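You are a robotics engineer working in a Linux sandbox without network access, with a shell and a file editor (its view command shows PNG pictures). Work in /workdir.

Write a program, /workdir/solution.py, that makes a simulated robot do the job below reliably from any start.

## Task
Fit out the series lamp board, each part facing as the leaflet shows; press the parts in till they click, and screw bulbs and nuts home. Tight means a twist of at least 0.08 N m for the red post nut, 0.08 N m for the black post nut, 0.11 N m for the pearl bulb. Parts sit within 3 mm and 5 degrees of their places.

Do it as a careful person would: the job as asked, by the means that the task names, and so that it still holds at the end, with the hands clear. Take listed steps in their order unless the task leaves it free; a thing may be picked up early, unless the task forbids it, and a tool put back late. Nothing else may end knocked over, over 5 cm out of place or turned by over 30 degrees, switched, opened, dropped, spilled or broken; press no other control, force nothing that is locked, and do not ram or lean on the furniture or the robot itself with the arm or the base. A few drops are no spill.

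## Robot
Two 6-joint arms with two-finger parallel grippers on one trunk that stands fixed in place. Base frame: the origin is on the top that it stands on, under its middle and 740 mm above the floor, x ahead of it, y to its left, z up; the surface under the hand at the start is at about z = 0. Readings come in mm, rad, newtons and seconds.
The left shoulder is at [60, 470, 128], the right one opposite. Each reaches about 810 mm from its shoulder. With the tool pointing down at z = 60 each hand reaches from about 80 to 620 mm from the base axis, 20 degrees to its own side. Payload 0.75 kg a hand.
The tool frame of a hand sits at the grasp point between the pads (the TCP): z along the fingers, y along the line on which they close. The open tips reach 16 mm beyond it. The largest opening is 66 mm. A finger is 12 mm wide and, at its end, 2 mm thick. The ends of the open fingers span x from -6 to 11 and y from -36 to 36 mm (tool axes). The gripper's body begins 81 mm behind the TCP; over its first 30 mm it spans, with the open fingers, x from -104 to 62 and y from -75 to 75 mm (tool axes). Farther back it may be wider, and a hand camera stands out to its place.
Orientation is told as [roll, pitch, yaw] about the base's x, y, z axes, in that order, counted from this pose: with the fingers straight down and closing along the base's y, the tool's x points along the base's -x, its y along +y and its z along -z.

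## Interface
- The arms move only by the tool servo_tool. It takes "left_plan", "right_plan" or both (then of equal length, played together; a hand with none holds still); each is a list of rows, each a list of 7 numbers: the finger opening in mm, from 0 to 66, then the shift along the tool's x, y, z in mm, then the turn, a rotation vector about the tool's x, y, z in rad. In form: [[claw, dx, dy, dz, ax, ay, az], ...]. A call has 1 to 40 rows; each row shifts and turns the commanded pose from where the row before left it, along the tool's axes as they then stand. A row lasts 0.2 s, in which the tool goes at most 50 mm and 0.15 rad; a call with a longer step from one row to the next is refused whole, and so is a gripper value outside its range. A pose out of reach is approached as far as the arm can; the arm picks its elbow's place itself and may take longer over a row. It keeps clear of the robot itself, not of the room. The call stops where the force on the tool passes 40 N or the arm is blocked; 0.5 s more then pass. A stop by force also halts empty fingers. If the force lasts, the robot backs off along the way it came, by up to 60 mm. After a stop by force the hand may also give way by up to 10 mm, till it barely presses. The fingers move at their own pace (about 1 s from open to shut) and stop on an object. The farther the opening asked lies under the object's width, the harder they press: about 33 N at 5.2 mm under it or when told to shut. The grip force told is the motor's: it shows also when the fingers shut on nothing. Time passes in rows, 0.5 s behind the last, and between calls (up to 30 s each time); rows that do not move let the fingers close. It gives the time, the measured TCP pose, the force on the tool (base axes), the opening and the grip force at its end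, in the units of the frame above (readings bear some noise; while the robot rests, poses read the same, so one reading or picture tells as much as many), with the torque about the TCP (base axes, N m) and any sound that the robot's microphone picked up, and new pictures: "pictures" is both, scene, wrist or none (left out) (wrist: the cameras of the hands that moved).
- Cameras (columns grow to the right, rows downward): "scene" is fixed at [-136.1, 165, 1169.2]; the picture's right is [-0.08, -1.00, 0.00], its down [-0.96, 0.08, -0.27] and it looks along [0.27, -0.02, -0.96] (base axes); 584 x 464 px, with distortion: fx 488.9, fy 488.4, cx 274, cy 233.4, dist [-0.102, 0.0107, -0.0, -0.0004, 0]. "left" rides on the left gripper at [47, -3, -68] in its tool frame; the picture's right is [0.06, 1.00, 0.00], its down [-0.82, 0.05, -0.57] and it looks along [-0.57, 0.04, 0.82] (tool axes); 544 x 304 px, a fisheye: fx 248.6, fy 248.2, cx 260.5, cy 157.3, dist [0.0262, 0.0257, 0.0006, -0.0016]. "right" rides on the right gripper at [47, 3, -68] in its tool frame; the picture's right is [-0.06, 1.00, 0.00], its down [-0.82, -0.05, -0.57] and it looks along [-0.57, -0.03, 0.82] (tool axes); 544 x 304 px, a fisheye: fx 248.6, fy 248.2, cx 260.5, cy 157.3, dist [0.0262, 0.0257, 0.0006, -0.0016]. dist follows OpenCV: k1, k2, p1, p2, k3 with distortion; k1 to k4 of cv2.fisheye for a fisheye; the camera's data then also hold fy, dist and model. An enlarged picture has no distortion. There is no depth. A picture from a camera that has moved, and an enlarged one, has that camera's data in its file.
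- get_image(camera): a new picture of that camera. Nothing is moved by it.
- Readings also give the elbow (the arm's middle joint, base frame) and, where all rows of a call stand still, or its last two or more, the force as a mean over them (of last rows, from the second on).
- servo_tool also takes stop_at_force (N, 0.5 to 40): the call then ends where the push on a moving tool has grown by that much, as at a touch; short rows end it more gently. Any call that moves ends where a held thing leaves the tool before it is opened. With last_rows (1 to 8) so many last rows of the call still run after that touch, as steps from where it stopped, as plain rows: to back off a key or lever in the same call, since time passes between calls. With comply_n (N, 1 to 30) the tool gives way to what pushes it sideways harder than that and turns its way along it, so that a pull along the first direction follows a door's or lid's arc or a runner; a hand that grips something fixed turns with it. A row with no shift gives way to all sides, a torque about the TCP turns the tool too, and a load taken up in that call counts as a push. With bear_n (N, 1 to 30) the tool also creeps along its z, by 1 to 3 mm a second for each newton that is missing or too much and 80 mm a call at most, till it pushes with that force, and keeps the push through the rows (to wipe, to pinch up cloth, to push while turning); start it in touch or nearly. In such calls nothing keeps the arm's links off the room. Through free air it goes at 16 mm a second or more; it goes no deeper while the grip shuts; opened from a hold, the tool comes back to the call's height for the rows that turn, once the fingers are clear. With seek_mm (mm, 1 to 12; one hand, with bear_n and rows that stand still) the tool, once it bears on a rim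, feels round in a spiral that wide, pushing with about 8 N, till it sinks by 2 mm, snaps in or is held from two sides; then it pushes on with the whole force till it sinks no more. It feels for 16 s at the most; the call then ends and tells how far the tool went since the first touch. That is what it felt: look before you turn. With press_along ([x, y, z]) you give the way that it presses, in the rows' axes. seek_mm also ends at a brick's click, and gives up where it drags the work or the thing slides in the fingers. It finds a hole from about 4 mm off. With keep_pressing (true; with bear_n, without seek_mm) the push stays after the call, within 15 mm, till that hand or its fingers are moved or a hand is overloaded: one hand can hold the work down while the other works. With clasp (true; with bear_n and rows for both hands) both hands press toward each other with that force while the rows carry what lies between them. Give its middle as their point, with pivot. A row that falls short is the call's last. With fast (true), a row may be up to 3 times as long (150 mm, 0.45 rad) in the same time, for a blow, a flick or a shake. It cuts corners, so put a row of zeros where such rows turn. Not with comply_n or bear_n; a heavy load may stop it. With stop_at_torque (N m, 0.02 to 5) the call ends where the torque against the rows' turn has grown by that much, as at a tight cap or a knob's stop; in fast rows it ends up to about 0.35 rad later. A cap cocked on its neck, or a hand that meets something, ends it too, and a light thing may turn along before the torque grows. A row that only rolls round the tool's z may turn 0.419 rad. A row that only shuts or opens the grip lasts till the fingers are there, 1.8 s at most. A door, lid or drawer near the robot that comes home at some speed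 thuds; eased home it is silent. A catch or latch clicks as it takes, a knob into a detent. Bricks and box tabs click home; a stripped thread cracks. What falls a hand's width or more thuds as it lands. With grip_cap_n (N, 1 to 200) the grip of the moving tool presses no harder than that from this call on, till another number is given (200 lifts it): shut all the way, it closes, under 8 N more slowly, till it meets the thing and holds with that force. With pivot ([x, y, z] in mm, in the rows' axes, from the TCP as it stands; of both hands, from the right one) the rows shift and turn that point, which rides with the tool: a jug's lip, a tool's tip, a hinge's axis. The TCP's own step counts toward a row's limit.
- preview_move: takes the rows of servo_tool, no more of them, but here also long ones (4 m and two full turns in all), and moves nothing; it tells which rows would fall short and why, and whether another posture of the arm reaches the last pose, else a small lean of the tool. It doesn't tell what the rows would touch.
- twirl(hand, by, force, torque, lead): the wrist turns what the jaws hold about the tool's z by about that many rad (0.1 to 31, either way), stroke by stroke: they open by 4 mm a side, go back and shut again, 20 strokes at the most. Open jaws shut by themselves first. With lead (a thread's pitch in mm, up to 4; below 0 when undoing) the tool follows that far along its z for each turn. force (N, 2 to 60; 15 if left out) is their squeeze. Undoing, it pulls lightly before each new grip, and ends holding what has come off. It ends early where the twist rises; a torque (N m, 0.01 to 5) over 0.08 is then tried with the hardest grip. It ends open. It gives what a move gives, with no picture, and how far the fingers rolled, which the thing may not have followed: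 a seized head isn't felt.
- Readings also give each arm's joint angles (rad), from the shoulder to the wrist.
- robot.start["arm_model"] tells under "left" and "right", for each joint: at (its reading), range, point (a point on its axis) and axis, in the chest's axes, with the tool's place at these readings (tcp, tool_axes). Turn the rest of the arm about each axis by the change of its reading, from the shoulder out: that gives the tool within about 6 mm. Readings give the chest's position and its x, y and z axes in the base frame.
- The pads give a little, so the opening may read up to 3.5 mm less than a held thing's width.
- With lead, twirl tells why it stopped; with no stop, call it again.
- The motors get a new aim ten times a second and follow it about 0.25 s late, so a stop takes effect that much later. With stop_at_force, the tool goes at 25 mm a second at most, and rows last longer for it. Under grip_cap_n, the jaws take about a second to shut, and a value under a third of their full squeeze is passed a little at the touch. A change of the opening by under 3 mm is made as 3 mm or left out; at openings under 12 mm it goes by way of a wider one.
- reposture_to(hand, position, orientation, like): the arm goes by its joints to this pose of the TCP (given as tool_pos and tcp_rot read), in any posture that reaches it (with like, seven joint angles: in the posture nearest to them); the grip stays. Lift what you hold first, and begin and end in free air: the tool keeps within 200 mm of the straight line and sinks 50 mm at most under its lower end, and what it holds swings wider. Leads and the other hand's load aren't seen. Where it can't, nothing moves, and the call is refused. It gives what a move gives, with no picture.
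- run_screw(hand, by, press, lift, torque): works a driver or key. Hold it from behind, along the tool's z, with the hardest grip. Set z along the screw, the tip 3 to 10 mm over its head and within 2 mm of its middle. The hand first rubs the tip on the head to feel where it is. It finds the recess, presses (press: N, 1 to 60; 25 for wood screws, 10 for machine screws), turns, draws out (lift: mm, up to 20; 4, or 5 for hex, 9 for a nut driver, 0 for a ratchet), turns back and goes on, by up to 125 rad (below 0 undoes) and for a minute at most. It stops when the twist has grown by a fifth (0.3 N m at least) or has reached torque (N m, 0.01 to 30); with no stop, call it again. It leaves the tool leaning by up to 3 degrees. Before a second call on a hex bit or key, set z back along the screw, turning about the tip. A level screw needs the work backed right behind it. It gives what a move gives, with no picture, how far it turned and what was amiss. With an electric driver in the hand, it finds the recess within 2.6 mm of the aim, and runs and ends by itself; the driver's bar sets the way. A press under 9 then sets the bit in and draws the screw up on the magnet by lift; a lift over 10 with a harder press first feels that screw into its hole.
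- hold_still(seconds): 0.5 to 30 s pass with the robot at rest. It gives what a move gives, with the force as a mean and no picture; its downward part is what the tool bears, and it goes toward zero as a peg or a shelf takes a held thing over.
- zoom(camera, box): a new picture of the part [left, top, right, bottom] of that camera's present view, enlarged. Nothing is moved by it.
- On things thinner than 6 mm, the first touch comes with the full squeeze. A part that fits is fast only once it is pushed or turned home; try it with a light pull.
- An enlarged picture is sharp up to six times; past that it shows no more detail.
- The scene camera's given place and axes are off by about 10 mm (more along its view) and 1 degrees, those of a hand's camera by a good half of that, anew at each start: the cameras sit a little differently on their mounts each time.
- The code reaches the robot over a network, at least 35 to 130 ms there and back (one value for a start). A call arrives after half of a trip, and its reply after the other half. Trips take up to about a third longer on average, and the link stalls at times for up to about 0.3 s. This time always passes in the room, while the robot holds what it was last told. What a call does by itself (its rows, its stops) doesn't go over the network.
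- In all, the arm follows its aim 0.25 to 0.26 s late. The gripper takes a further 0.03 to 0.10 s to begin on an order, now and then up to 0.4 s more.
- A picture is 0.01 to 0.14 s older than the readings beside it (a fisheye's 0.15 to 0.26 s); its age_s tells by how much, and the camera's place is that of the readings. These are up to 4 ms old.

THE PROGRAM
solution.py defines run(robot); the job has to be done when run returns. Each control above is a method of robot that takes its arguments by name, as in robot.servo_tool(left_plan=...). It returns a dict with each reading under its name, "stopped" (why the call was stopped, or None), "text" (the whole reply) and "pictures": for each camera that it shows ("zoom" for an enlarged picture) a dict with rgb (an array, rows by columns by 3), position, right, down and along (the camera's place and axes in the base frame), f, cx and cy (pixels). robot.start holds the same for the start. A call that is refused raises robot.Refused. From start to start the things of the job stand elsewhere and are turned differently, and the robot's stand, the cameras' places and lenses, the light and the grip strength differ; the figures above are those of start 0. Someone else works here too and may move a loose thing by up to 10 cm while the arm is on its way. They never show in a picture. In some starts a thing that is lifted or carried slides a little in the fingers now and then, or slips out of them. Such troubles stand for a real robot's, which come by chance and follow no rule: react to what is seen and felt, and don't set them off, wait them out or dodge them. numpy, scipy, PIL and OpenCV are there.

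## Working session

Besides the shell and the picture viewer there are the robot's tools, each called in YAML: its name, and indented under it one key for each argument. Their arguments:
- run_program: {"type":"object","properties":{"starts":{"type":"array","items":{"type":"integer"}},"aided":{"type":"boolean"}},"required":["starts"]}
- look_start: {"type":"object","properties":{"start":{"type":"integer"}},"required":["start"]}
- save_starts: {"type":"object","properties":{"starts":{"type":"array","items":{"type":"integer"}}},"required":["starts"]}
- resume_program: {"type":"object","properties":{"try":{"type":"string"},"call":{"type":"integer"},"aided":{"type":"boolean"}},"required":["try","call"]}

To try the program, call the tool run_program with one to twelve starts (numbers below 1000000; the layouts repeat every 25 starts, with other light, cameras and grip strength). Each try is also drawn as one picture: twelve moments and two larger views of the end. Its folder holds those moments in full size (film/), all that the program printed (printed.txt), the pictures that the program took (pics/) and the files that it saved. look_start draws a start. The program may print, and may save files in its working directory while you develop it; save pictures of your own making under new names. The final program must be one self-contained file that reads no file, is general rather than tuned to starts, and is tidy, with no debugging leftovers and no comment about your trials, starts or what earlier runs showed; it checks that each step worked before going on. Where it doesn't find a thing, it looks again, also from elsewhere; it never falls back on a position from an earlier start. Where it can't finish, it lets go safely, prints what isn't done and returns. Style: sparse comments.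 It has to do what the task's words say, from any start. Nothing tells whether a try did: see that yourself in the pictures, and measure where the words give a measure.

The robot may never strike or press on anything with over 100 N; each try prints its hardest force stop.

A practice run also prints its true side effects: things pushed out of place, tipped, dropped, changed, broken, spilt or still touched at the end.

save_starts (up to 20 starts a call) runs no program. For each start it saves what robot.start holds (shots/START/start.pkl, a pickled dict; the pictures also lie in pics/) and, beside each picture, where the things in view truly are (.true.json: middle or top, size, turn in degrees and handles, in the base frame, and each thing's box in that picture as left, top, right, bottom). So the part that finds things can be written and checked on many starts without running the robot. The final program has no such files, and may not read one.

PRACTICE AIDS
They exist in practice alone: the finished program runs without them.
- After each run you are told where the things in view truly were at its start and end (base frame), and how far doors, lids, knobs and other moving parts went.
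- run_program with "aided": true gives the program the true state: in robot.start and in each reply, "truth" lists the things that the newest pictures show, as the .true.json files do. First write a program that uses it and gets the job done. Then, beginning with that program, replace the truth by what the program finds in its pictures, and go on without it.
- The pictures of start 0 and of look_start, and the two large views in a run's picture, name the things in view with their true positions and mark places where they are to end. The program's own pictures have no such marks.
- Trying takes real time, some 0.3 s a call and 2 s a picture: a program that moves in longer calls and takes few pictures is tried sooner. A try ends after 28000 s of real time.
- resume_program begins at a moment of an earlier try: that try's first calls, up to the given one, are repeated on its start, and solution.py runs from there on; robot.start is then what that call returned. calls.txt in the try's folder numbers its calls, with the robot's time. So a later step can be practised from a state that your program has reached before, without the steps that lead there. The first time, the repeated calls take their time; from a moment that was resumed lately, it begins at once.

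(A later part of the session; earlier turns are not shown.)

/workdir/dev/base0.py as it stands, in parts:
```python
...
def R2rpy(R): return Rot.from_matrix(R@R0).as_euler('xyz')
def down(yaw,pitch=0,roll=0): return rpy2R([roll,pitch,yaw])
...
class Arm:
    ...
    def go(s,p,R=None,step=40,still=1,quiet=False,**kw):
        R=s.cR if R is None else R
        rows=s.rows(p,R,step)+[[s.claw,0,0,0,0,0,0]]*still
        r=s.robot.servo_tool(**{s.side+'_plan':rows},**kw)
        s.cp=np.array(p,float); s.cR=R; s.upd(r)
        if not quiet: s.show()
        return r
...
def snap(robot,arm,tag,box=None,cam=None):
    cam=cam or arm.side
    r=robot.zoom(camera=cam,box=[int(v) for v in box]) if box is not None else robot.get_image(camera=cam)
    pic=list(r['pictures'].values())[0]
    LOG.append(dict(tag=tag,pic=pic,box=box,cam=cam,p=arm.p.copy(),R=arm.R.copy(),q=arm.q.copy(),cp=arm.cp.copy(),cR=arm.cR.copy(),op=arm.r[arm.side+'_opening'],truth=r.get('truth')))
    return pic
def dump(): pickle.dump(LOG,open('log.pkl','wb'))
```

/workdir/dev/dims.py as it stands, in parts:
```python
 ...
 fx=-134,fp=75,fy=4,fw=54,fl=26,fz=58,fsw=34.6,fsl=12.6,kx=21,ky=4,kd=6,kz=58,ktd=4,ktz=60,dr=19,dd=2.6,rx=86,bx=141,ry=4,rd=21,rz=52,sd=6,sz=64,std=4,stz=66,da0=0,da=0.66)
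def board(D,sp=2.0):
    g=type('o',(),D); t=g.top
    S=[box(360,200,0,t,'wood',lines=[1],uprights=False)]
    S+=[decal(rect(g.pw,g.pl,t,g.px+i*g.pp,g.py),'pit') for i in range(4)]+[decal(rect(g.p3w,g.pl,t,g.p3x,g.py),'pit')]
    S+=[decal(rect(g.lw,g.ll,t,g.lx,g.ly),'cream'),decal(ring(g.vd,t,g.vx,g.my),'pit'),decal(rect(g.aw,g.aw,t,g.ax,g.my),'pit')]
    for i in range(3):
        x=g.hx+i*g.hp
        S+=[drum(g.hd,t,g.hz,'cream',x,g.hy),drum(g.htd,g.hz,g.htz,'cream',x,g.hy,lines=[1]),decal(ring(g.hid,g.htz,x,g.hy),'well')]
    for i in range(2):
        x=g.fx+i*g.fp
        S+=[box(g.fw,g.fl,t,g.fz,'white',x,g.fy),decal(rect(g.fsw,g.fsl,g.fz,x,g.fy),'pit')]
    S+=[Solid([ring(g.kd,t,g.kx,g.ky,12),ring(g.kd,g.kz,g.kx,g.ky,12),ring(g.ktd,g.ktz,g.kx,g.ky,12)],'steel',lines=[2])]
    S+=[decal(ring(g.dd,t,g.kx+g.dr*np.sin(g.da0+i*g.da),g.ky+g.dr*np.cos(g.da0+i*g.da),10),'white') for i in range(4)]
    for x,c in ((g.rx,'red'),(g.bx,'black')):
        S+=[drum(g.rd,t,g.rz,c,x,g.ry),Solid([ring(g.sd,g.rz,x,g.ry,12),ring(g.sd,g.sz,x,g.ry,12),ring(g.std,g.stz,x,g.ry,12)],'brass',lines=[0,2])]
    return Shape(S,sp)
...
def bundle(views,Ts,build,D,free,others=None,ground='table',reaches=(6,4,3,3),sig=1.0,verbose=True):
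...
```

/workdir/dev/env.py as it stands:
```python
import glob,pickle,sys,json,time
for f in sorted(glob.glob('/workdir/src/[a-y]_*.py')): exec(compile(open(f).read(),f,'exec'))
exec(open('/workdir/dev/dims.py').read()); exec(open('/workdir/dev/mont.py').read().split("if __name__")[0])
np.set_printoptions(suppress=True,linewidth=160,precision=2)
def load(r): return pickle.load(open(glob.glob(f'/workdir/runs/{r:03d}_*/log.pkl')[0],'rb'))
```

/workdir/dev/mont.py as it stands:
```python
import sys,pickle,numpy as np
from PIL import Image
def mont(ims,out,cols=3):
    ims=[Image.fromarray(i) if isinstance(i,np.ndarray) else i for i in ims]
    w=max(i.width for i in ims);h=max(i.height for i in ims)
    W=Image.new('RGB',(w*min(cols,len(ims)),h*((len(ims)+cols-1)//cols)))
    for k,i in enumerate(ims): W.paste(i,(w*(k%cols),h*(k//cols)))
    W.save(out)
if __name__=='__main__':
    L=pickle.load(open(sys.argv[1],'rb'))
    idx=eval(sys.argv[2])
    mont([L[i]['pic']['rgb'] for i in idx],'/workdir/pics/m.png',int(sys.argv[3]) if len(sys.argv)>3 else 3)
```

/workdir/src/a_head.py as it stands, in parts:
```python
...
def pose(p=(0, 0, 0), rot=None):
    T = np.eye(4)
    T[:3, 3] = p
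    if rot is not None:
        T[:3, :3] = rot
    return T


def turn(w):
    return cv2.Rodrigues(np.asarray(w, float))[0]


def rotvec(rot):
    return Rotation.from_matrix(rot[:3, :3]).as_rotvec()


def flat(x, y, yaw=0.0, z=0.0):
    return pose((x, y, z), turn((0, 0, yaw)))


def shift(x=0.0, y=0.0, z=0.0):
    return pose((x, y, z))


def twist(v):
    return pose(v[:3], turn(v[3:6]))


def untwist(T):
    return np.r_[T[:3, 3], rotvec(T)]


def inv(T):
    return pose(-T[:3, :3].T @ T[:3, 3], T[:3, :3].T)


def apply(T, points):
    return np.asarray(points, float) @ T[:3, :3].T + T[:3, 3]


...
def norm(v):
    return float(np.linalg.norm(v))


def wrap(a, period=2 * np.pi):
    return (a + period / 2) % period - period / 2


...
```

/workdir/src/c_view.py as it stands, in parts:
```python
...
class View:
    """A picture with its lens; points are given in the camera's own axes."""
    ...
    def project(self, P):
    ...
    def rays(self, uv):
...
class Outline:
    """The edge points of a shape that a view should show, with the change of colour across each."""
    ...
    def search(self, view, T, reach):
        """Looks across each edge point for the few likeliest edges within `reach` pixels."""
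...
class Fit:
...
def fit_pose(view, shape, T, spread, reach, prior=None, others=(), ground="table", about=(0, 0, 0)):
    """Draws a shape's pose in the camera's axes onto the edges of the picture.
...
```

View /workdir/pics/m.png

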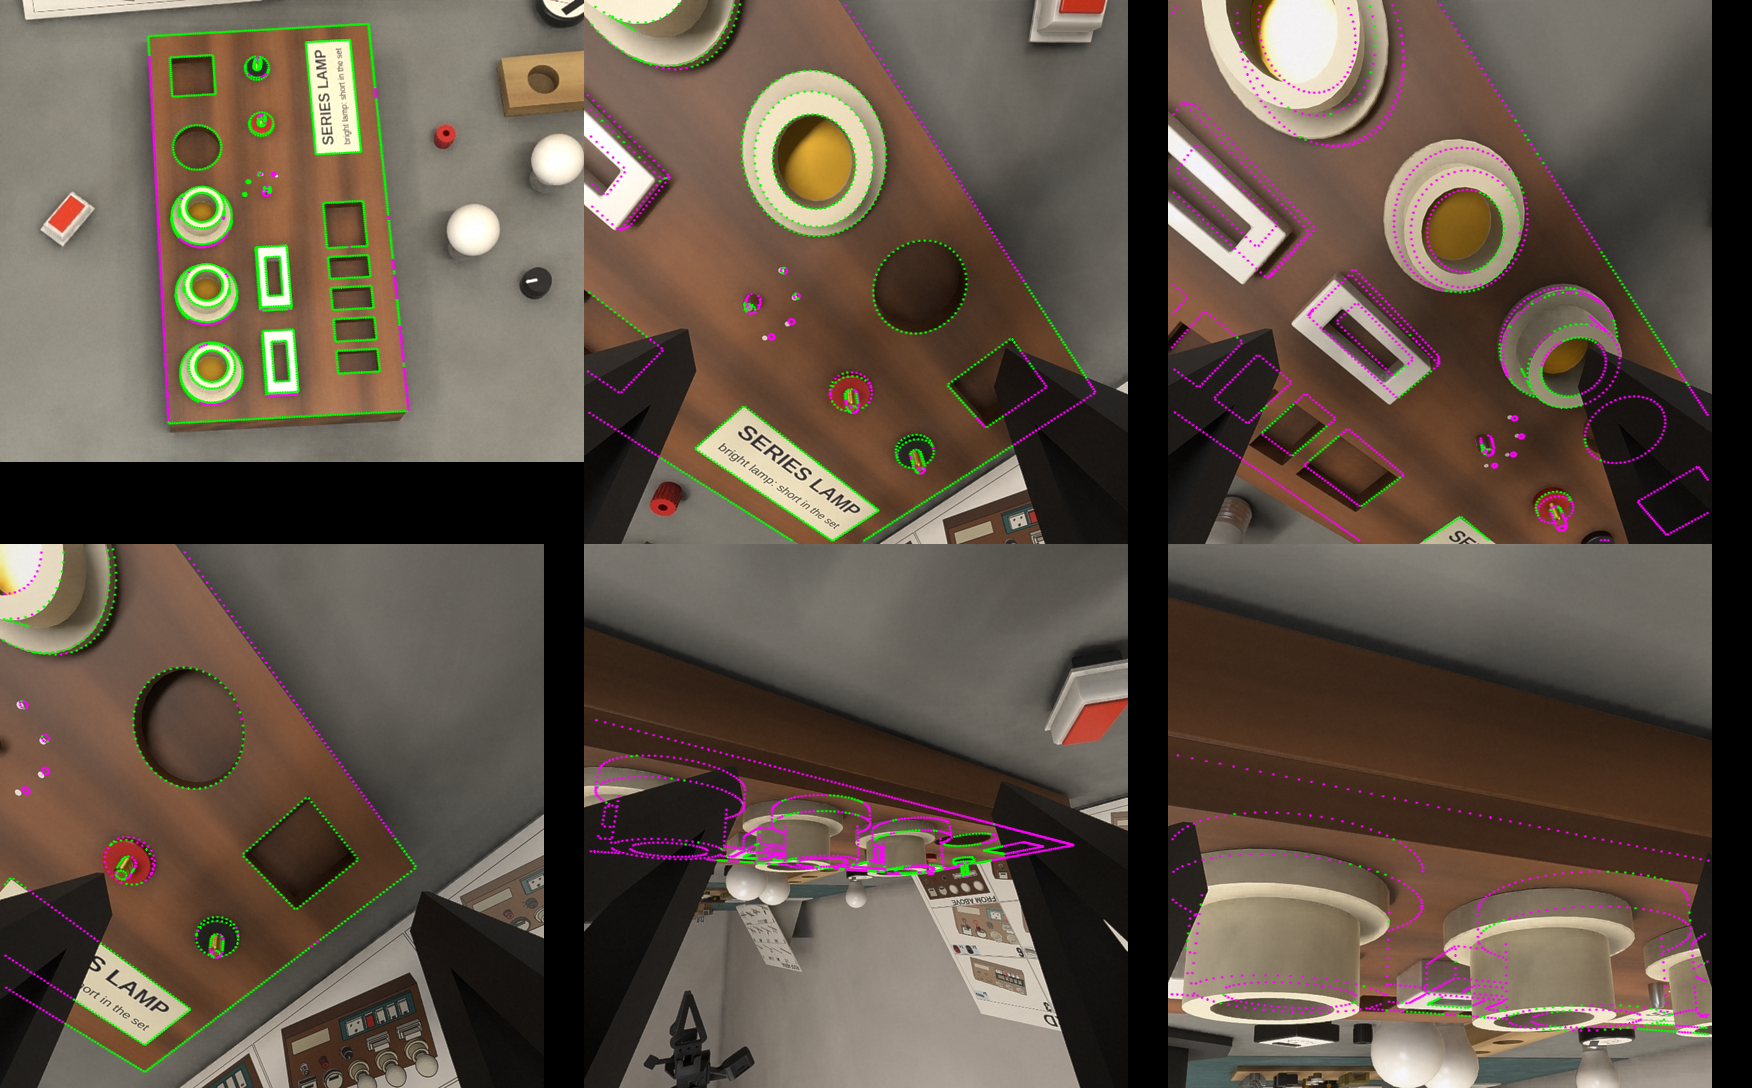

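```bash
cd /workdir && cat >> src/c_view.py <<'E'
def likely_shifts(view, line, T, reach, count=3):
    """The shifts of an outline over the picture, up to `reach` pixels, at which it lies best on edges."""
    k = max(1, int(round(reach / 24)))
    small = cv2.resize(view.image, None, fx=1 / k, fy=1 / k, interpolation=cv2.INTER_AREA)
    small = cv2.GaussianBlur(small, (0, 0), 0.9)
    gain = np.sqrt(140 / (small.mean(2, keepdims=True) + 20))
    n = int(reach / k) + 1
    gy, gx = (np.pad(g * gain, ((n + 1, n + 1), (n + 1, n + 1), (0, 0))) for g in np.gradient(small, axis=(0, 1)))
    line.search(view, T, 3)
    total = np.zeros((2 * n + 1, 2 * n + 1))
    for i in np.unique(np.linspace(0, len(line) - 1, 300).astype(int)):
        u, v = np.round((line.uv[i] + 0.5) / k - 0.5).astype(int) + 1
        window = np.s_[v:v + 2 * n + 1, u:u + 2 * n + 1]
        g = gx[window] * line.normal[i, 0] + gy[window] * line.normal[i, 1]
        power = np.maximum(g @ line.change[i], 0) if line.contrast[i] > 45 else np.linalg.norm(g, axis=2)
        total += line.trust[i] * power ** 2 / (power ** 2 + (4 + line.contrast[i] / 16) ** 2)
    v, u = np.nonzero(total == ndimage.maximum_filter(total, 5))
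    best = np.argsort(-total[v, u])[:count]
    return [np.array([u[i] - n, v[i] - n], float) * k for i in best if total[v[i], u[i]] > 0.6 * total.max()], k


def find_pose(view, shape, T, spread, reach, others=(), ground="table", about=(0, 0, 0), count=3):
    """Like fit_pose, from a guess that may be `reach` pixels off."""
    line = Outline(view, shape, T, others, ground)
    if len(line) < 12:
        return Fit(T)
    shifts, grain = likely_shifts(view, line, T, reach, count)
    C = pose(about)
    steps = np.array([0.05] * 3 + [0.001] * 3)
    points = line.points[::max(1, len(line) // 60)]
    uv = view.project(apply(T, points))
    J = np.stack([(view.project(apply(T @ C @ twist(d) @ inv(C), points)) - uv).ravel() for d in np.diag(steps)], 1)
    J = J / steps * spread
    best = Fit(T)
    for d in shifts:
        x = np.linalg.solve(J.T @ J + np.eye(6) * len(points) * (0.1 * reach) ** 2 / 4, J.T @ np.tile(d, len(points)))
        fit = fit_pose(view, shape, T @ C @ twist(x * spread) @ inv(C), spread, max(5.0 * grain, 0.3 * reach), T,
                       others, ground, about)
        if fit.score > best.score:
            best = fit
        if best.score > 0.7:
            break
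    return best


E
cat > src/e_kin.py <<'E'
# ---------------------------------------------------------------- arm geometry

UPPER_ARM, FOREARM, HAND = np.array([60.0, 0.0, 300.0]), 300.0, 200.0
JOINT_RANGE = np.array([[-3.054, 3.054], [-1.815, 1.221], [0.035, 3.106], [-3.054, 3.054], [-1.832, 2.199], [-3.054, 3.054]])


class Chain:
    """The nominal kinematics of one arm."""

    def __init__(self, side):
        self.sign = 1.0 if side == "right" else -1.0
        self.shoulder = np.array([60.0, -470.0 * self.sign, 128.0])

    def frames(self, q):
        s = self.sign
        T, out = pose(self.shoulder), []
        links = ((0, 0, 0), (0, 0, 0), UPPER_ARM, (0, 0, FOREARM), (0, 0, 0), (0, 0, 0))
        for link, axis, a in zip(links, ((0, 0, s), (0, 1, 0), (0, 1, 0), (0, 0, s), (0, 1, 0), (0, 0, s)), q):
            T = T @ pose(link, turn(np.array(axis) * a))
            out.append(T)
        return out + [T @ shift(z=HAND)]

    def forward(self, q):
        return self.frames(q)[-1]

    def stretch(self, T):
        """The wrist's distance from the shoulder."""
        return norm(T[:3, 3] - HAND * T[:3, 2] - self.shoulder)

    def inverse(self, T):
        """Joint angles with the elbow up; for a pose out of reach the arm is stretched toward it."""
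        w = T[:3, 3] - HAND * T[:3, 2] - self.shoulder
        a, b = norm(UPPER_ARM), FOREARM
        d = np.clip(norm(w), 30, a + b - 1e-3)
        heading, lean = np.arctan2(w[1], w[0]), np.arctan2(np.hypot(w[0], w[1]), w[2])
        q2 = lean - np.arccos((a * a + d * d - b * b) / (2 * a * d)) - np.arctan2(UPPER_ARM[0], UPPER_ARM[2])
        fore = lean + np.arccos((b * b + d * d - a * a) / (2 * b * d))
        M = (turn((0, 0, heading)) @ turn((0, fore, 0))).T @ T[:3, :3]
        s = self.sign
        return np.array([s * heading, q2, fore - q2, s * np.arctan2(M[1, 2], M[0, 2]),
                         np.arccos(np.clip(M[2, 2], -1, 1)), s * np.arctan2(M[2, 1], -M[2, 0])])


E
cat > dev/e3.py <<'E'
def run(robot):
    L=Arm(robot,'left'); R=Arm(robot,'right')
    rng=np.random.default_rng(5)
    R.go([250,-480,230],down(0),quiet=True)
    L.go([250,480,230],down(0),quiet=True)
    snap(robot,L,'scene',cam='scene')
    for a in (L,R):
        ch=Chain(a.side); n=0
        a.go([270,-230*ch.sign,200],down(0),quiet=True)
        while n<22:
            P=np.array([rng.uniform(170,400),rng.uniform(-130,230),rng.choice([105,115,130,160,200])]); az=np.arctan2(P[1]-ch.shoulder[1],P[0]-60)
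            yaw=az+rng.uniform(-2.3,2.3)
            u=np.array([np.cos(yaw),np.sin(yaw)]); c=P[:2]+u*(P[2]-48)*0.5
            if abs(c[0]-271)>85 or abs(c[1]-71)>165: continue
            Rr=down(yaw,rng.normal()*0.06,rng.normal()*0.06); T=pose(P,Rr); q=ch.inverse(T)
            if ch.stretch(T)>592 or q[4]>2.15: continue
            y0=R2rpy(a.cR)[2]; y0=az+wrap(y0-az)
            k=int(abs(yaw-y0)/1.5)
            for i in range(k): a.go(a.cp,down(y0+(yaw-y0)*(i+1)/(k+1)),quiet=True,still=0)
            a.go(P,Rr,quiet=True,still=3); n+=1
            snap(robot,a,'full')
            if n%2: snap(robot,a,'z',[130,0,390,260])
        a.go(a.cp*[1,1,0]+[0,0,200],quiet=True)
        y0=R2rpy(a.cR)[2]; y0=az+wrap(y0-az); a.go(a.cp,down(y0/2),quiet=True)
        a.go([270,-330*ch.sign,200],down(0),quiet=True)
        for c in (66,40,20,0):
            a.claw=c; a.go(a.cp,quiet=True,still=8); snap(robot,a,'fingers',[130,40,390,300])
        a.claw=66; a.go(a.cp,quiet=True,still=6)
    # the left hand seen by the right camera
    L.go([300,40,200],down(0),quiet=True)
    R.go([300,-90,230],down(np.pi/2,-0.7),quiet=True,still=3)
    for yaw,c in ((0,66),(-0.8,66),(-1.57,66),(-1.57,30),(-1.57,0)):
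        L.claw=c; L.go(L.cp,down(yaw),quiet=True,still=6); snap(robot,R,'hand',[120,0,400,300])
    dump()
E
cat src/a_head.py src/e_kin.py dev/base0.py dev/e3.py > solution.py
```

```text
(no output)
```

run_program:
  starts: [3]

```text
start 3: the program ran to its end; ended at 251 s after 178 calls; force stops 0; side effects: none; picture: runs/006_start3/film.png
truly, at the start (base frame, mm): series lamp board middle [271.0, 71.0, 38.0], turned -90.0 degrees; switch module middle [333.0, 572.0, 14.0], turned 132.0 degrees; switch module middle [363.0, 322.0, 14.0], turned -17.0 degrees; switch module middle [118.0, 73.0, 14.0], turned -119.0 degrees; pilot lamp module middle [249.0, 500.0, 13.0], turned 6.0 degrees; three-pin module middle [288.0, 365.0, 12.0], turned -55.0 degrees; cover plate middle [431.0, 474.0, 5.0], turned 8.0 degrees; round voltmeter middle [81.0, -292.0, 13.0], turned 9.0 degrees; square ammeter middle [183.0, -248.0, 13.0], turned -120.0 degrees; fuse carrier middle [17.0, 245.0, 15.0], turned 122.0 degrees; fuse carrier middle [143.0, 339.0, 15.0], turned 130.0 degrees; pointer knob middle [269.0, -243.0, 9.0], turned 79.0 degrees; red post nut middle [416.0, -1.0, 9.0], turned 154.0 degrees; black post nut middle [107.0, -29.0, 9.0], turned -150.0 degrees; pearl bulb middle [429.0, 73.0, 38.0], turned -121.0 degrees; pearl bulb middle [202.0, -152.0, 38.0], turned -105.0 degrees
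truly, at the end (base frame, mm): series lamp board middle [271.0, 71.0, 38.0], turned -90.0 degrees; switch module middle [333.0, 572.0, 14.0], turned 132.0 degrees; switch module middle [363.0, 322.0, 14.0], turned -17.0 degrees; switch module middle [118.0, 73.0, 14.0], turned -119.0 degrees; pilot lamp module middle [249.0, 500.0, 13.0], turned 6.0 degrees; three-pin module middle [288.0, 365.0, 12.0], turned -55.0 degrees; cover plate middle [431.0, 474.0, 5.0], turned 8.0 degrees; round voltmeter middle [81.0, -292.0, 13.0], turned 9.0 degrees; square ammeter middle [183.0, -248.0, 13.0], turned -120.0 degrees; fuse carrier middle [17.0, 245.0, 15.0], turned 122.0 degrees; fuse carrier middle [143.0, 339.0, 15.0], turned 130.0 degrees; pointer knob middle [269.0, -243.0, 9.0], turned 79.0 degrees; red post nut middle [416.0, -1.0, 9.0], turned 154.0 degrees; black post nut middle [107.0, -29.0, 9.0], turned -150.0 degrees; pearl bulb middle [429.0, 73.0, 38.0], turned -121.0 degrees; pearl bulb middle [202.0, -152.0, 38.0], turned -105.0 degrees
```

```bash
cd /workdir && cat > dev/t2.py <<'E'
exec(open('/workdir/dev/env.py').read())
L=load(6)
B=flat(271,71,np.radians(-90)); sh=board(D)
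out=[];ims=[]
for i,l in enumerate(L):
    if l['tag'] not in('full','z'): continue
    v=View(l['pic']); T=inv(v.told)@B
    if l['tag']=='full':
        f=find_pose(v,sh,T,np.array([20,20,15,.05,.05,.05]),50,about=(0,0,48)); last=f
    else: f=fit_pose(v,sh,last.T,np.array([20,20,15,.05,.05,.05]),8,about=(0,0,48))
    out.append((i,f.T,f.score))
    ch=Chain(l['cam']); Tt=pose(l['p'],l['R'])
    if l['tag']=='full': print(i,l['cam'][0],round(f.score,2),untwist(v.told@f.T@inv(B))[3:]*57.3,'fk',np.round(norm(ch.forward(l['q'])[:3,3]-l['p']),1),np.round(np.abs(ch.inverse(Tt)-l['q']).max(),4),end=' | ' if len(out)%3==0 else '\n')
pickle.dump(out,open('/workdir/dev/fits6.pkl','wb'))
h=[l['pic']['rgb'] for l in L if l['tag']=='hand']; g=[l['pic']['rgb'] for l in L if l['tag']=='fingers']
mont([h[0],h[2],h[4],g[0],g[1],g[3]],'/workdir/pics/m.png')
E
python3 dev/t2.py
```

```text
Traceback (most recent call last):
  File "/workdir/dev/t2.py", line 13, in <module>
    if l['tag']=='full': print(i,l['cam'][0],round(f.score,2),untwist(v.told@f.T@inv(B))[3:]*57.3,'fk',np.round(norm(ch.forward(l['q'])[:3,3]-l['p']),1),np.round(np.abs(ch.inverse(Tt)-l['q']).max(),4),end=' | ' if len(out)%3==0 else '\n')
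                                                                                                                                                                         ~~~~~~~~~~~~~~^~~~~~~
ValueError: operands could not be broadcast together with shapes (6,) (7,) 
```

View /workdir/pics/m.png

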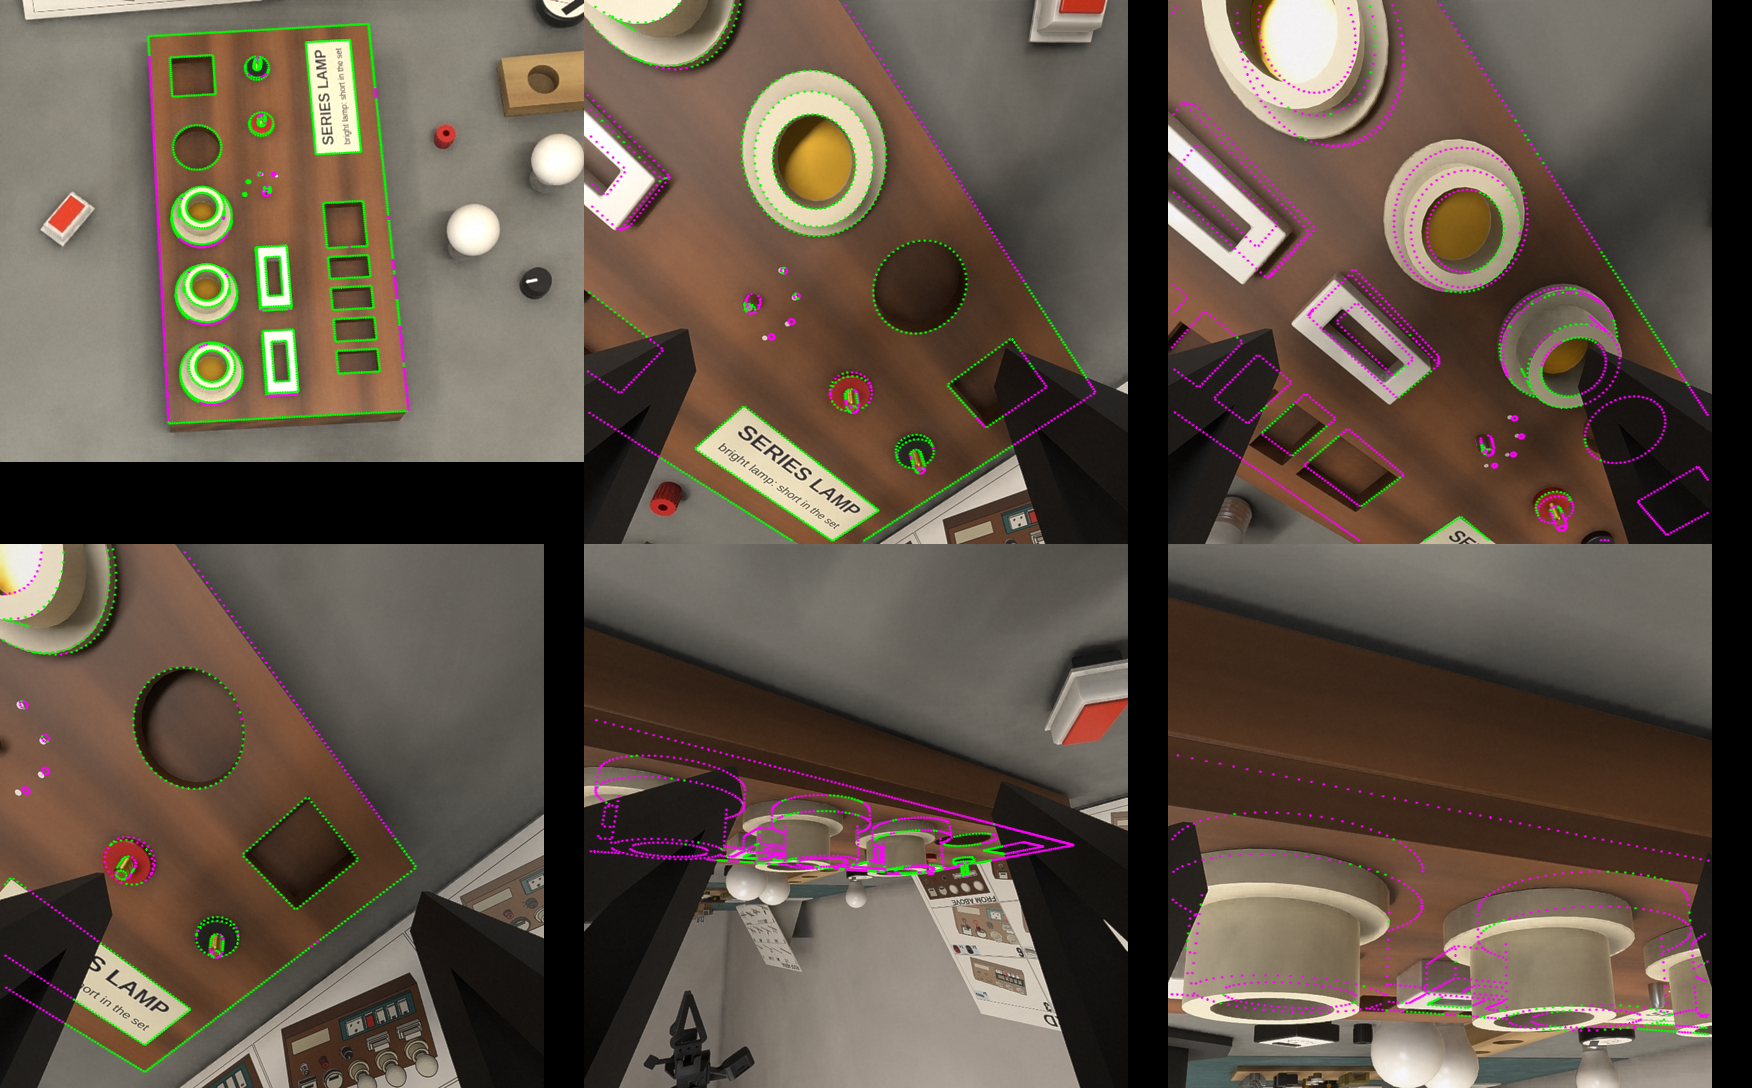

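```bash
cd /workdir && sed -i "s/    ch=Chain(l\['cam'\]); Tt/    l['q']=np.delete(l['q'],2); ch=Chain(l['cam']); Tt/" dev/t2.py && python3 dev/t2.py
```

```text
1 l 0.54 [0.48 0.15 1.73] fk 0.4 0.0026
3 l 0.58 [ 0.35 -0.62  2.06] fk 0.7 0.0015 | 4 l 0.65 [ 0.65 -0.08  1.82] fk 0.5 0.0039
6 l 0.59 [ 1.04 -0.1   1.8 ] fk 0.7 0.0023 | 7 l 0.65 [0.49 0.43 1.72] fk 0.4 0.0013
9 l 0.61 [ 0.55 -0.06  1.9 ] fk 0.9 0.0023 | 10 l 0.63 [0.23 0.17 2.01] fk 0.9 0.0018
12 l 0.55 [ 0.45 -0.26  1.84] fk 1.2 0.0032 | 13 l 0.45 [ 0.47 -0.25  1.84] fk 0.3 0.0009
15 l 0.65 [0.55 0.09 1.58] fk 0.6 0.0035 | 16 l 0.68 [0.31 0.26 1.95] fk 0.7 0.0019
18 l 0.72 [0.39 0.91 2.17] fk 0.9 0.003 | 19 l 0.42 [ 0.03 -0.81  1.96] fk 0.4 0.0013
21 l 0.59 [-0.05  0.37  1.95] fk 0.7 0.0017 | 22 l 0.69 [0.34 0.33 1.99] fk 0.6 0.0026
24 l 0.7 [0.62 0.26 1.64] fk 0.8 0.0024 | 25 l 0.44 [0.33 0.05 1.79] fk 0.8 0.0025
27 l 0.57 [ 0.48 -0.23  1.85] fk 1.0 0.002 | 28 l 0.57 [ 0.45 -0.07  1.83] fk 0.3 0.0035
30 l 0.5 [0.08 0.43 1.9 ] fk 0.7 0.0026 | 31 l 0.5 [ 0.59 -0.39  1.99] fk 0.9 0.0029
33 l 0.58 [0.62 0.41 1.6 ] fk 0.7 0.0027 | 38 r 0.44 [-3.15 -1.05  1.94] fk 0.9 0.0028
40 r 0.42 [-3.29 -1.2   1.48] fk 0.9 0.0021 | 41 r 0.46 [-2.61 -2.77  1.87] fk 0.5 0.0023
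43 r 0.3 [-3.45 -0.6   1.5 ] fk 0.9 0.002 | 44 r 0.34 [-2.92 -1.86  1.6 ] fk 0.8 0.004
46 r 0.48 [-3.19 -1.74  1.6 ] fk 0.8 0.0018 | 47 r 0.56 [-3.05 -1.81  1.8 ] fk 0.9 0.0028
49 r 0.37 [-3.11 -0.94  1.74] fk 1.1 0.0023 | 50 r 0.44 [-3.54 -0.33  1.95] fk 0.8 0.002
52 r 0.43 [-3.19 -0.73  2.  ] fk 0.5 0.0017 | 53 r 0.41 [-3.41 -1.68  1.71] fk 0.7 0.0019
55 r 0.46 [-3.14 -1.2   2.12] fk 0.9 0.0021 | 56 r 0.39 [-3.06 -1.47  2.33] fk 0.7 0.0013
58 r 0.43 [-2.9  -0.65  2.22] fk 1.0 0.0017 | 59 r 0.3 [-3.18 -0.86  2.22] fk 0.8 0.003
61 r 0.58 [-2.94 -2.32  1.59] fk 0.9 0.0028 | 62 r 0.34 [-2.57 -0.51  1.92] fk 0.7 0.0017
64 r 0.39 [-2.73 -0.38  2.06] fk 0.6 0.0024 | 65 r 0.31 [-3.45 -1.28  1.82] fk 0.7 0.0024
67 r 0.64 [-3.69 -1.84  2.06] fk 1.1 0.0016 | 68 r 0.41 [-2.88 -0.07  1.65] fk 0.6 0.0024
70 r 0.44 [-3.25 -1.16  1.6 ] fk 1.2 0.0034 | 
```

View /workdir/pics/m.png

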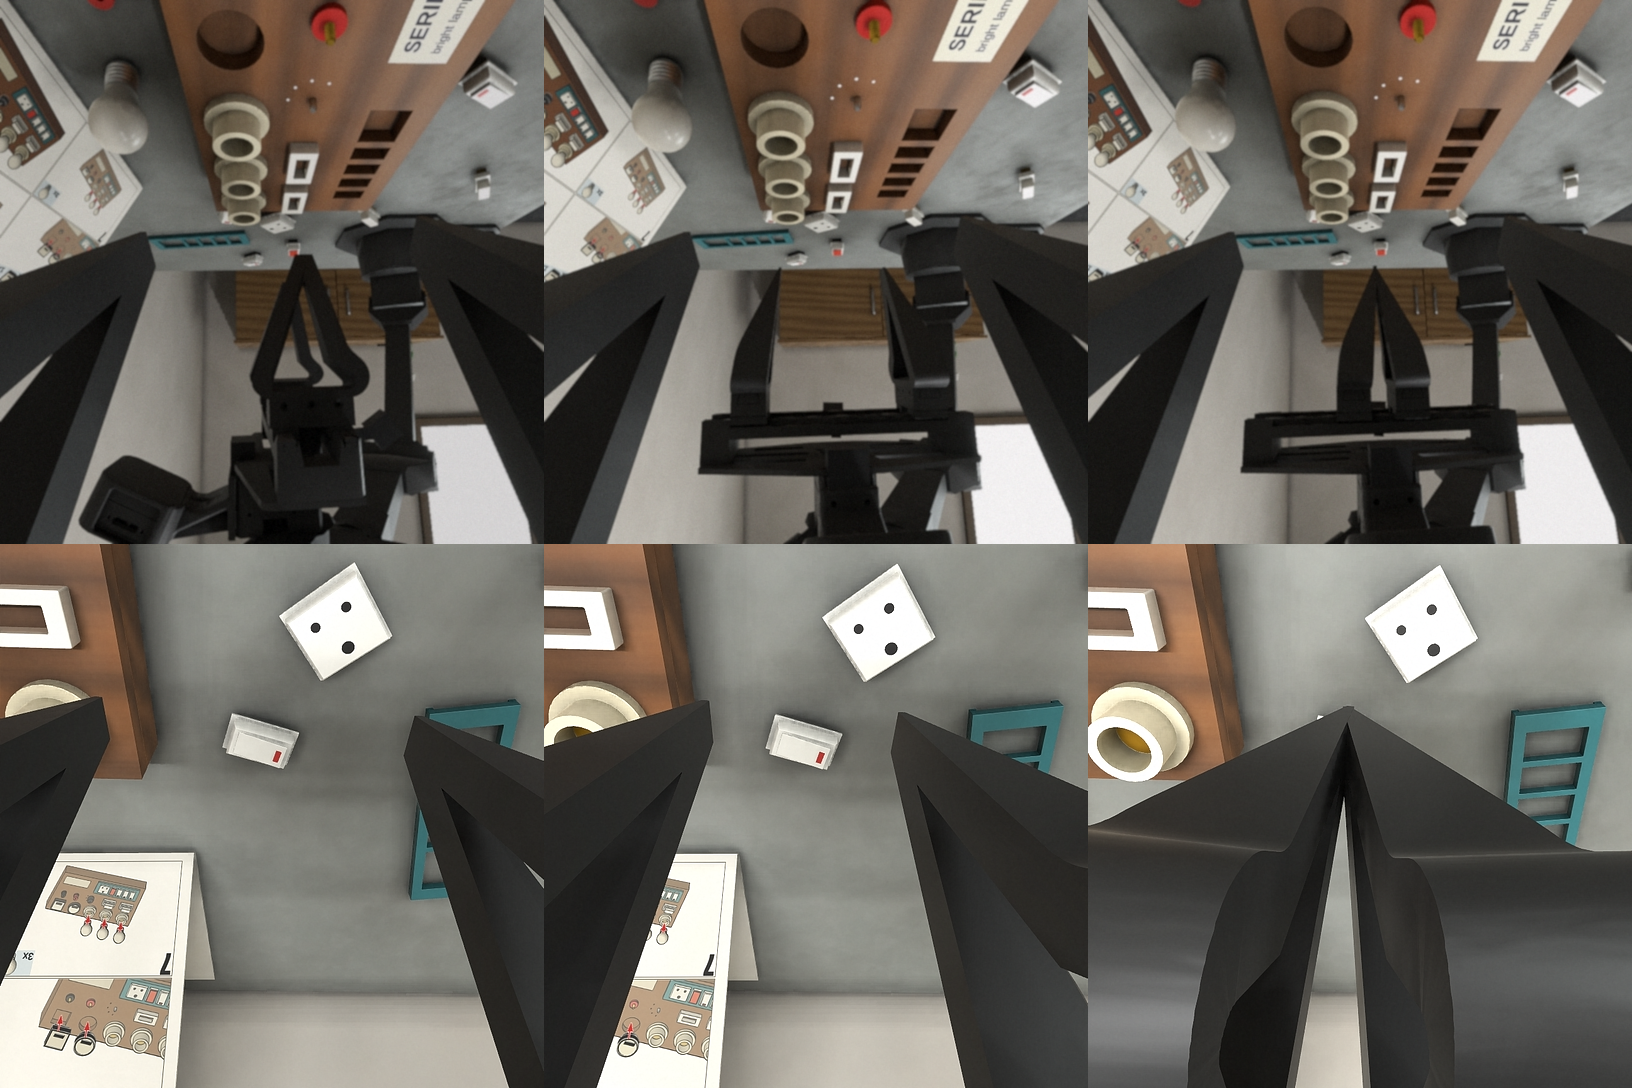

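```bash
cd /workdir && cat > dev/t3.py <<'E'
exec(open('/workdir/dev/env.py').read())
L=load(6); F=pickle.load(open('/workdir/dev/fits6.pkl','rb'))
Z=[(i,T) for i,T,s in F if L[i]['tag']=='z']
views=[View(L[i]['pic']) for i,T in Z]; Ts=[T for i,T in Z]
free=[k for k in D if k not in('top',)]
D2,Ts=bundle(views,Ts,board,D,free,reaches=(10,8,6,4,3,3),sig=2)
pickle.dump((D2,[i for i,T in Z],Ts),open('/workdir/dev/b6.pkl','wb'))
E
python3 dev/t3.py
```

```text
px=-134.94 pp=27.92 p3x=-12.11 py=-62.08 pw=19.82 pl=34.69 p3w=41.77 lx=109.97 ly=-62.09 lw=110.43 ll=40.31 vx=68.16 ax=137.99 my=62.85 vd=42.32 aw=38.55 hx=-140.05 hp=70.06 hy=63.11 hd=51.97 hz=55.37 htd=38.09 hid=26.69 htz=75.85 fx=-135.03 fp=74.99 fy=4.02 fw=53.66 fl=25.74 fz=59.39 fsw=34.61 fsl=12.62 kx=19.97 ky=4.03 kd=3.34 kz=58.56? ktd=3.39 ktz=57.91 dr=19.01 dd=2.44 rx=84.99 bx=140.01 ry=4.01 rd=20.86 rz=52.84 sd=6.08 sz=61.87? std=4.09 stz=64.91 da0=0.00 da=0.70
rms [0.31 0.34 0.37 0.33 0.34 0.29 0.31 0.3  0.36 0.27 0.37 0.34 0.58 0.36 0.48 0.41 0.42 0.52 0.39 0.39 0.39 0.34]
```

```bash
cd /workdir && python3 - <<'E'
s=open('dev/dims.py').read()
a=s.index('D=dict('); b=s.index('def board')
s=s[:a]+'''D=dict(top=48,px=-135,pp=28,p3x=-12,py=-62,pw=19.6,pl=34.6,p3w=41.6,lx=110,ly=-62,lw=110.2,ll=40.2,
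 vx=68,ax=138,my=63,vd=42.5,aw=38.6,hx=-140,hp=70,hy=63,hd=52,hz=55.6,htd=38,hid=26.6,htz=76,
 fx=-135,fp=75,fy=4,fw=53.7,fl=25.7,fz=59.7,fsw=34.6,fsl=12.6,kx=20,ky=4,kd=6,kz=56,ktd=3.6,ktz=58,dr=19,dd=2.4,rx=85,bx=140,ry=4,rd=21,rz=53,sd=6,sz=63,std=4,stz=65,da0=0,da=0.698)
'''+s[b:]
open('dev/dims.py','w').write(s)
E
cat > dev/t4.py <<'E'
exec(open('/workdir/dev/env.py').read())
L=load(6); F=pickle.load(open('/workdir/dev/fits6.pkl','rb')); sh=board(D)
obs=[]
for i,T,s in F:
    l=L[i]; v=View(l['pic'])
    f=fit_pose(v,sh,T,np.array([20,20,15,.05,.05,.05]),6,about=(0,0,48))
    Tt=pose(l['p'],l['R']); ch=Chain(l['cam'])
    obs.append(dict(i=i,side=l['cam'],tag=l['tag'],T=f.T,score=f.score,q=ch.inverse(Tt),qc=ch.inverse(pose(l['cp'],l['cR'])),mount=inv(Tt)@v.told,info=f.info))
pickle.dump(obs,open('/workdir/dev/obs6.pkl','wb'))
d=[]
for a,b in zip(obs,obs[1:]):
    if b['tag']=='z':
        c=apply(inv(a['T']),[0,0,100]); C=pose(c)
        d.append(untwist(inv(C)@inv(a['T'])@b['T']@C)*[1,1,1,57.3,57.3,57.3])
print('full vs zoom',np.mean(d,0),np.std(d,0),np.mean([o['score'] for o in obs]))
for s in('left','right'):
    M=np.array([untwist(o['mount']) for o in obs if o['side']==s]); print(s,M.mean(0).round(4).tolist(),M.std(0).round(4).tolist())
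E
python3 dev/t4.py
cat > dev/t5.py <<'E'
exec(open('/workdir/dev/env.py').read())
obs=pickle.load(open('/workdir/dev/obs6.pkl','rb'))
def torque(ch,q):
    F=ch.frames(q); ms=[(1,(30,0,150),1.0),(2,(0,0,150),0.8),(4,(0,0,80),0.8)]
    ax=[(0,0,ch.sign),(0,1,0),(0,1,0),(0,0,ch.sign),(0,1,0),(0,0,ch.sign)]
    t=np.zeros(6)
    for j in range(6):
        for k,c,m in ms:
            if k>=j: t[j]+=np.cross(apply(F[k],c)-F[j][:3,3],[0,0,-9.81*m])@(F[j][:3,:3]@ax[j])/1000
    return t
for side in('left','right'):
    O=[o for o in obs if o['side']==side and o['tag']=='full']; ch=Chain(side); M0=O[0]['mount']
    for o in O: o['tau']=torque(ch,o['q']); o['dir']=np.tanh((o['qc']-o['q']-np.mean([p['qc']-p['q'] for p in O],0))/0.002)
    for name,sig in (('off',[.05]*6+[5,5,5,.01,.01,.01]+[1e-6]*6+[1e-6]*6+[1e-6]*6+[1e-6]*6),
                     ('+sag',[.05]*6+[5,5,5,.01,.01,.01]+[.01]*6+[1e-6]*6+[1e-6]*6+[1e-6]*6),
                     ('+lash',[.05]*6+[5,5,5,.01,.01,.01]+[.01]*6+[.01]*6+[1e-6]*6+[1e-6]*6),
                     ('+tool',[.05]*6+[5,5,5,.01,.01,.01]+[.01]*6+[.01]*6+[10,10,10,.05,.05,.05]+[1e-6]*6),
                     ('+gain',[.05]*6+[5,5,5,.01,.01,.01]+[.01]*6+[.01]*6+[1e-6]*6+[.02]*6)):
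        sig=np.array(sig+[.5,.5,.005])
        def err(x):
            B=flat(271+x[-3],71+x[-2],np.radians(-90)+x[-1]); R=[]
            for o in O:
                T=twist(x[24:30])@ch.forward(o['q']+x[:6]+x[12:18]*o['tau']+x[18:24]*o['dir']+x[30:36]*(o['q']-O[0]['q']))@M0@twist(x[6:12])
                Tm=B@inv(o['T']); A=T@inv(M0); Am=Tm@inv(M0)
                R.append(np.r_[A[:3,3]-Am[:3,3],rotvec(A@inv(Am))])
            return np.array(R)
        s=least_squares(lambda z:np.r_[(err(z*sig)/[.5,.5,.5,.002,.002,.002]).ravel(),z],np.zeros(len(sig)))
        x=s.x*sig; print(side,name,'rms',err(x).std(0)*[1,1,1,57.3,57.3,57.3])
        if name!='off': print('   dq',x[:6]*57.3,'cam',x[6:12]*[1,1,1,57.3,57.3,57.3],'sag',x[12:18]*57.3,'lash',x[18:24]*57.3,'base',x[24:30]*[1,1,1,57.3,57.3,57.3],'gain',x[30:36]*100)
E
python3 dev/t5.py
```

```text
full vs zoom [-0.02 -0.08  0.15  0.04 -0.01  0.01] [0.27 0.24 0.11 0.11 0.1  0.04] 0.5767716213921368
left [47.0486, -2.8891, -69.3238, -0.4903, -0.4617, 1.4601] [0.2776, 0.4114, 0.1242, 0.0012, 0.0014, 0.0007]
right [46.7635, 2.9023, -69.0921, -0.4682, -0.4978, 1.5745] [0.5237, 0.4917, 0.1543, 0.0009, 0.0014, 0.0008]
left off rms [0.2  0.22 0.37 0.08 0.08 0.07]
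left +sag rms [0.19 0.22 0.36 0.08 0.07 0.07]
   dq [-0.03 -0.07  0.13  0.3  -0.38 -2.31] cam [ 4.01 -0.52  1.94 -0.08 -0.1  -0.01] sag [ 0.   -0.02  0.    0.24 -0.1   0.  ] lash [-0. -0. -0.  0.  0. -0.] base [-0.  0. -0. -0.  0.  0.] gain [-0.  0. -0. -0.  0. -0.]
left +lash rms [0.19 0.21 0.34 0.07 0.07 0.07]
   dq [-0.03 -0.07  0.61  0.3  -0.46 -2.31] cam [ 4.01 -0.29  1.59 -0.08 -0.09 -0.01] sag [ 0.   -0.02 -0.12  0.25  0.02 -0.  ] lash [-0.01 -0.02 -0.03  0.01  0.03 -0.01] base [ 0.  0.  0. -0.  0.  0.] gain [-0.  0.  0. -0. -0. -0.]
left +tool rms [0.14 0.15 0.15 0.05 0.07 0.06]
   dq [ 0.08 -0.46  0.11 -0.02 -0.43 -2.25] cam [ 4.04 -0.98  2.71 -0.09 -0.1  -0.01] sag [ 0.   -0.01 -0.   -0.    0.07  0.  ] lash [-0.01 -0.02 -0.02 -0.03  0.03  0.  ] base [-1.02 -1.48 -0.07  0.24  0.49  0.49] gain [-0.  0.  0.  0. -0. -0.]
left +gain rms [0.2  0.21 0.34 0.07 0.07 0.06]
   dq [-0.02  0.13  0.44  0.32 -0.4  -2.29] cam [ 4.01 -0.47  1.85 -0.08 -0.1  -0.01] sag [-0.   -0.05 -0.08  0.07  0.01  0.  ] lash [-0.   -0.02 -0.03  0.02  0.03 -0.  ] base [ 0. -0.  0. -0.  0.  0.] gain [-0.04  0.38  0.06 -0.58 -0.06 -0.04]
right off rms [0.35 0.37 0.59 0.09 0.1  0.07]
right +sag rms [0.38 0.38 0.45 0.1  0.1  0.07]
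   dq [-0.49 -1.68  0.68  2.63 -1.96  0.99] cam [-1.32 -1.75  6.51  0.06  0.02  0.08] sag [-0.    0.06  0.11  0.05  0.18  0.  ] lash [-0. -0.  0.  0. -0. -0.] base [-0. -0.  0.  0.  0. -0.] gain [ 0. -0. -0. -0. -0. -0.]
right +lash rms [0.37 0.41 0.38 0.09 0.08 0.07]
   dq [-0.5  -1.79  0.79  2.65 -1.97  0.96] cam [-1.35 -1.8   6.58  0.05  0.01  0.07] sag [ 0.    0.07  0.09 -0.11  0.13 -0.  ] lash [-0.01 -0.04 -0.01  0.06 -0.   -0.02] base [ 0. -0. -0.  0.  0. -0.] gain [ 0.  0. -0.  0.  0. -0.]
right +tool rms [0.21 0.26 0.23 0.09 0.09 0.07]
   dq [-0.01 -1.52  0.53  2.34 -1.79  1.15] cam [-1.53 -0.68  5.17  0.04  0.    0.08] sag [-0.    0.03 -0.06 -0.15 -0.    0.  ] lash [-0.   -0.02 -0.02 -0.    0.01  0.  ] base [ 0.04 -4.52 -3.99 -0.45  0.56 -0.33] gain [-0.  0. -0.  0.  0. -0.]
right +gain rms [0.31 0.33 0.42 0.1  0.08 0.06]
   dq [-0.49 -1.14  1.85  2.65 -2.07  0.94] cam [-1.44 -1.76  6.56  0.05  0.01  0.07] sag [ 0.   -0.03 -0.18  0.    0.01 -0.  ] lash [-0.01 -0.03  0.    0.05  0.01 -0.03] base [-0. -0.  0.  0.  0. -0.] gain [ 0.24  0.28 -0.88  0.25 -0.71 -0.03]
```

```bash
cd /workdir && cat > dev/t6.py <<'E'
exec(open('/workdir/dev/env.py').read())
L=load(6); G=[l for l in L if l['tag']=='fingers']
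obs=pickle.load(open('/workdir/dev/obs6.pkl','rb'))
print([l['op'] for l in G])
M=obs[0]['mount']@twist([4.0,-.5,2.0,-.0014,-.0017,0]); print(M)
v=View(G[0]['pic'])
def onplane(uv,y):
    r=M[:3,:3]@v.rays([uv])[0]; return M[:3,3]+r*(y-M[1,3])/r[1]
print(onplane((102,153),-33),onplane((110,192),-33),onplane((415,171),33),onplane((404,211),33),onplane((0,435),-33),onplane((510,543),33),onplane((65,225),-33))
im=[cv2.resize((255*(l['pic']['rgb'][110:290,x:x+180]/255.)**0.6).astype('u1'),None,fx=3,fy=3,interpolation=cv2.INTER_CUBIC) for l,x in ((G[0],0),(G[0],364),(G[3],170))]
mont(im,'/workdir/pics/m.png')
E
python3 dev/t6.py
```

```text
[65.9, 40.0, 20.0, 0.0, 65.9, 40.0, 20.0, 0.0]
[[  0.06  -0.82  -0.58  46.55]
 [  1.     0.05   0.03   0.66]
 [ -0.    -0.58   0.82 -67.49]
 [  0.     0.     0.     1.  ]]
[  8.04 -33.    16.14] [ -1.48 -33.    16.57] [ 8.44 33.   14.69] [-1.46 33.   14.7 ] [-10.19 -33.   -35.54] [-11.73  33.   -46.29] [  4.13 -33.    -5.51]
```

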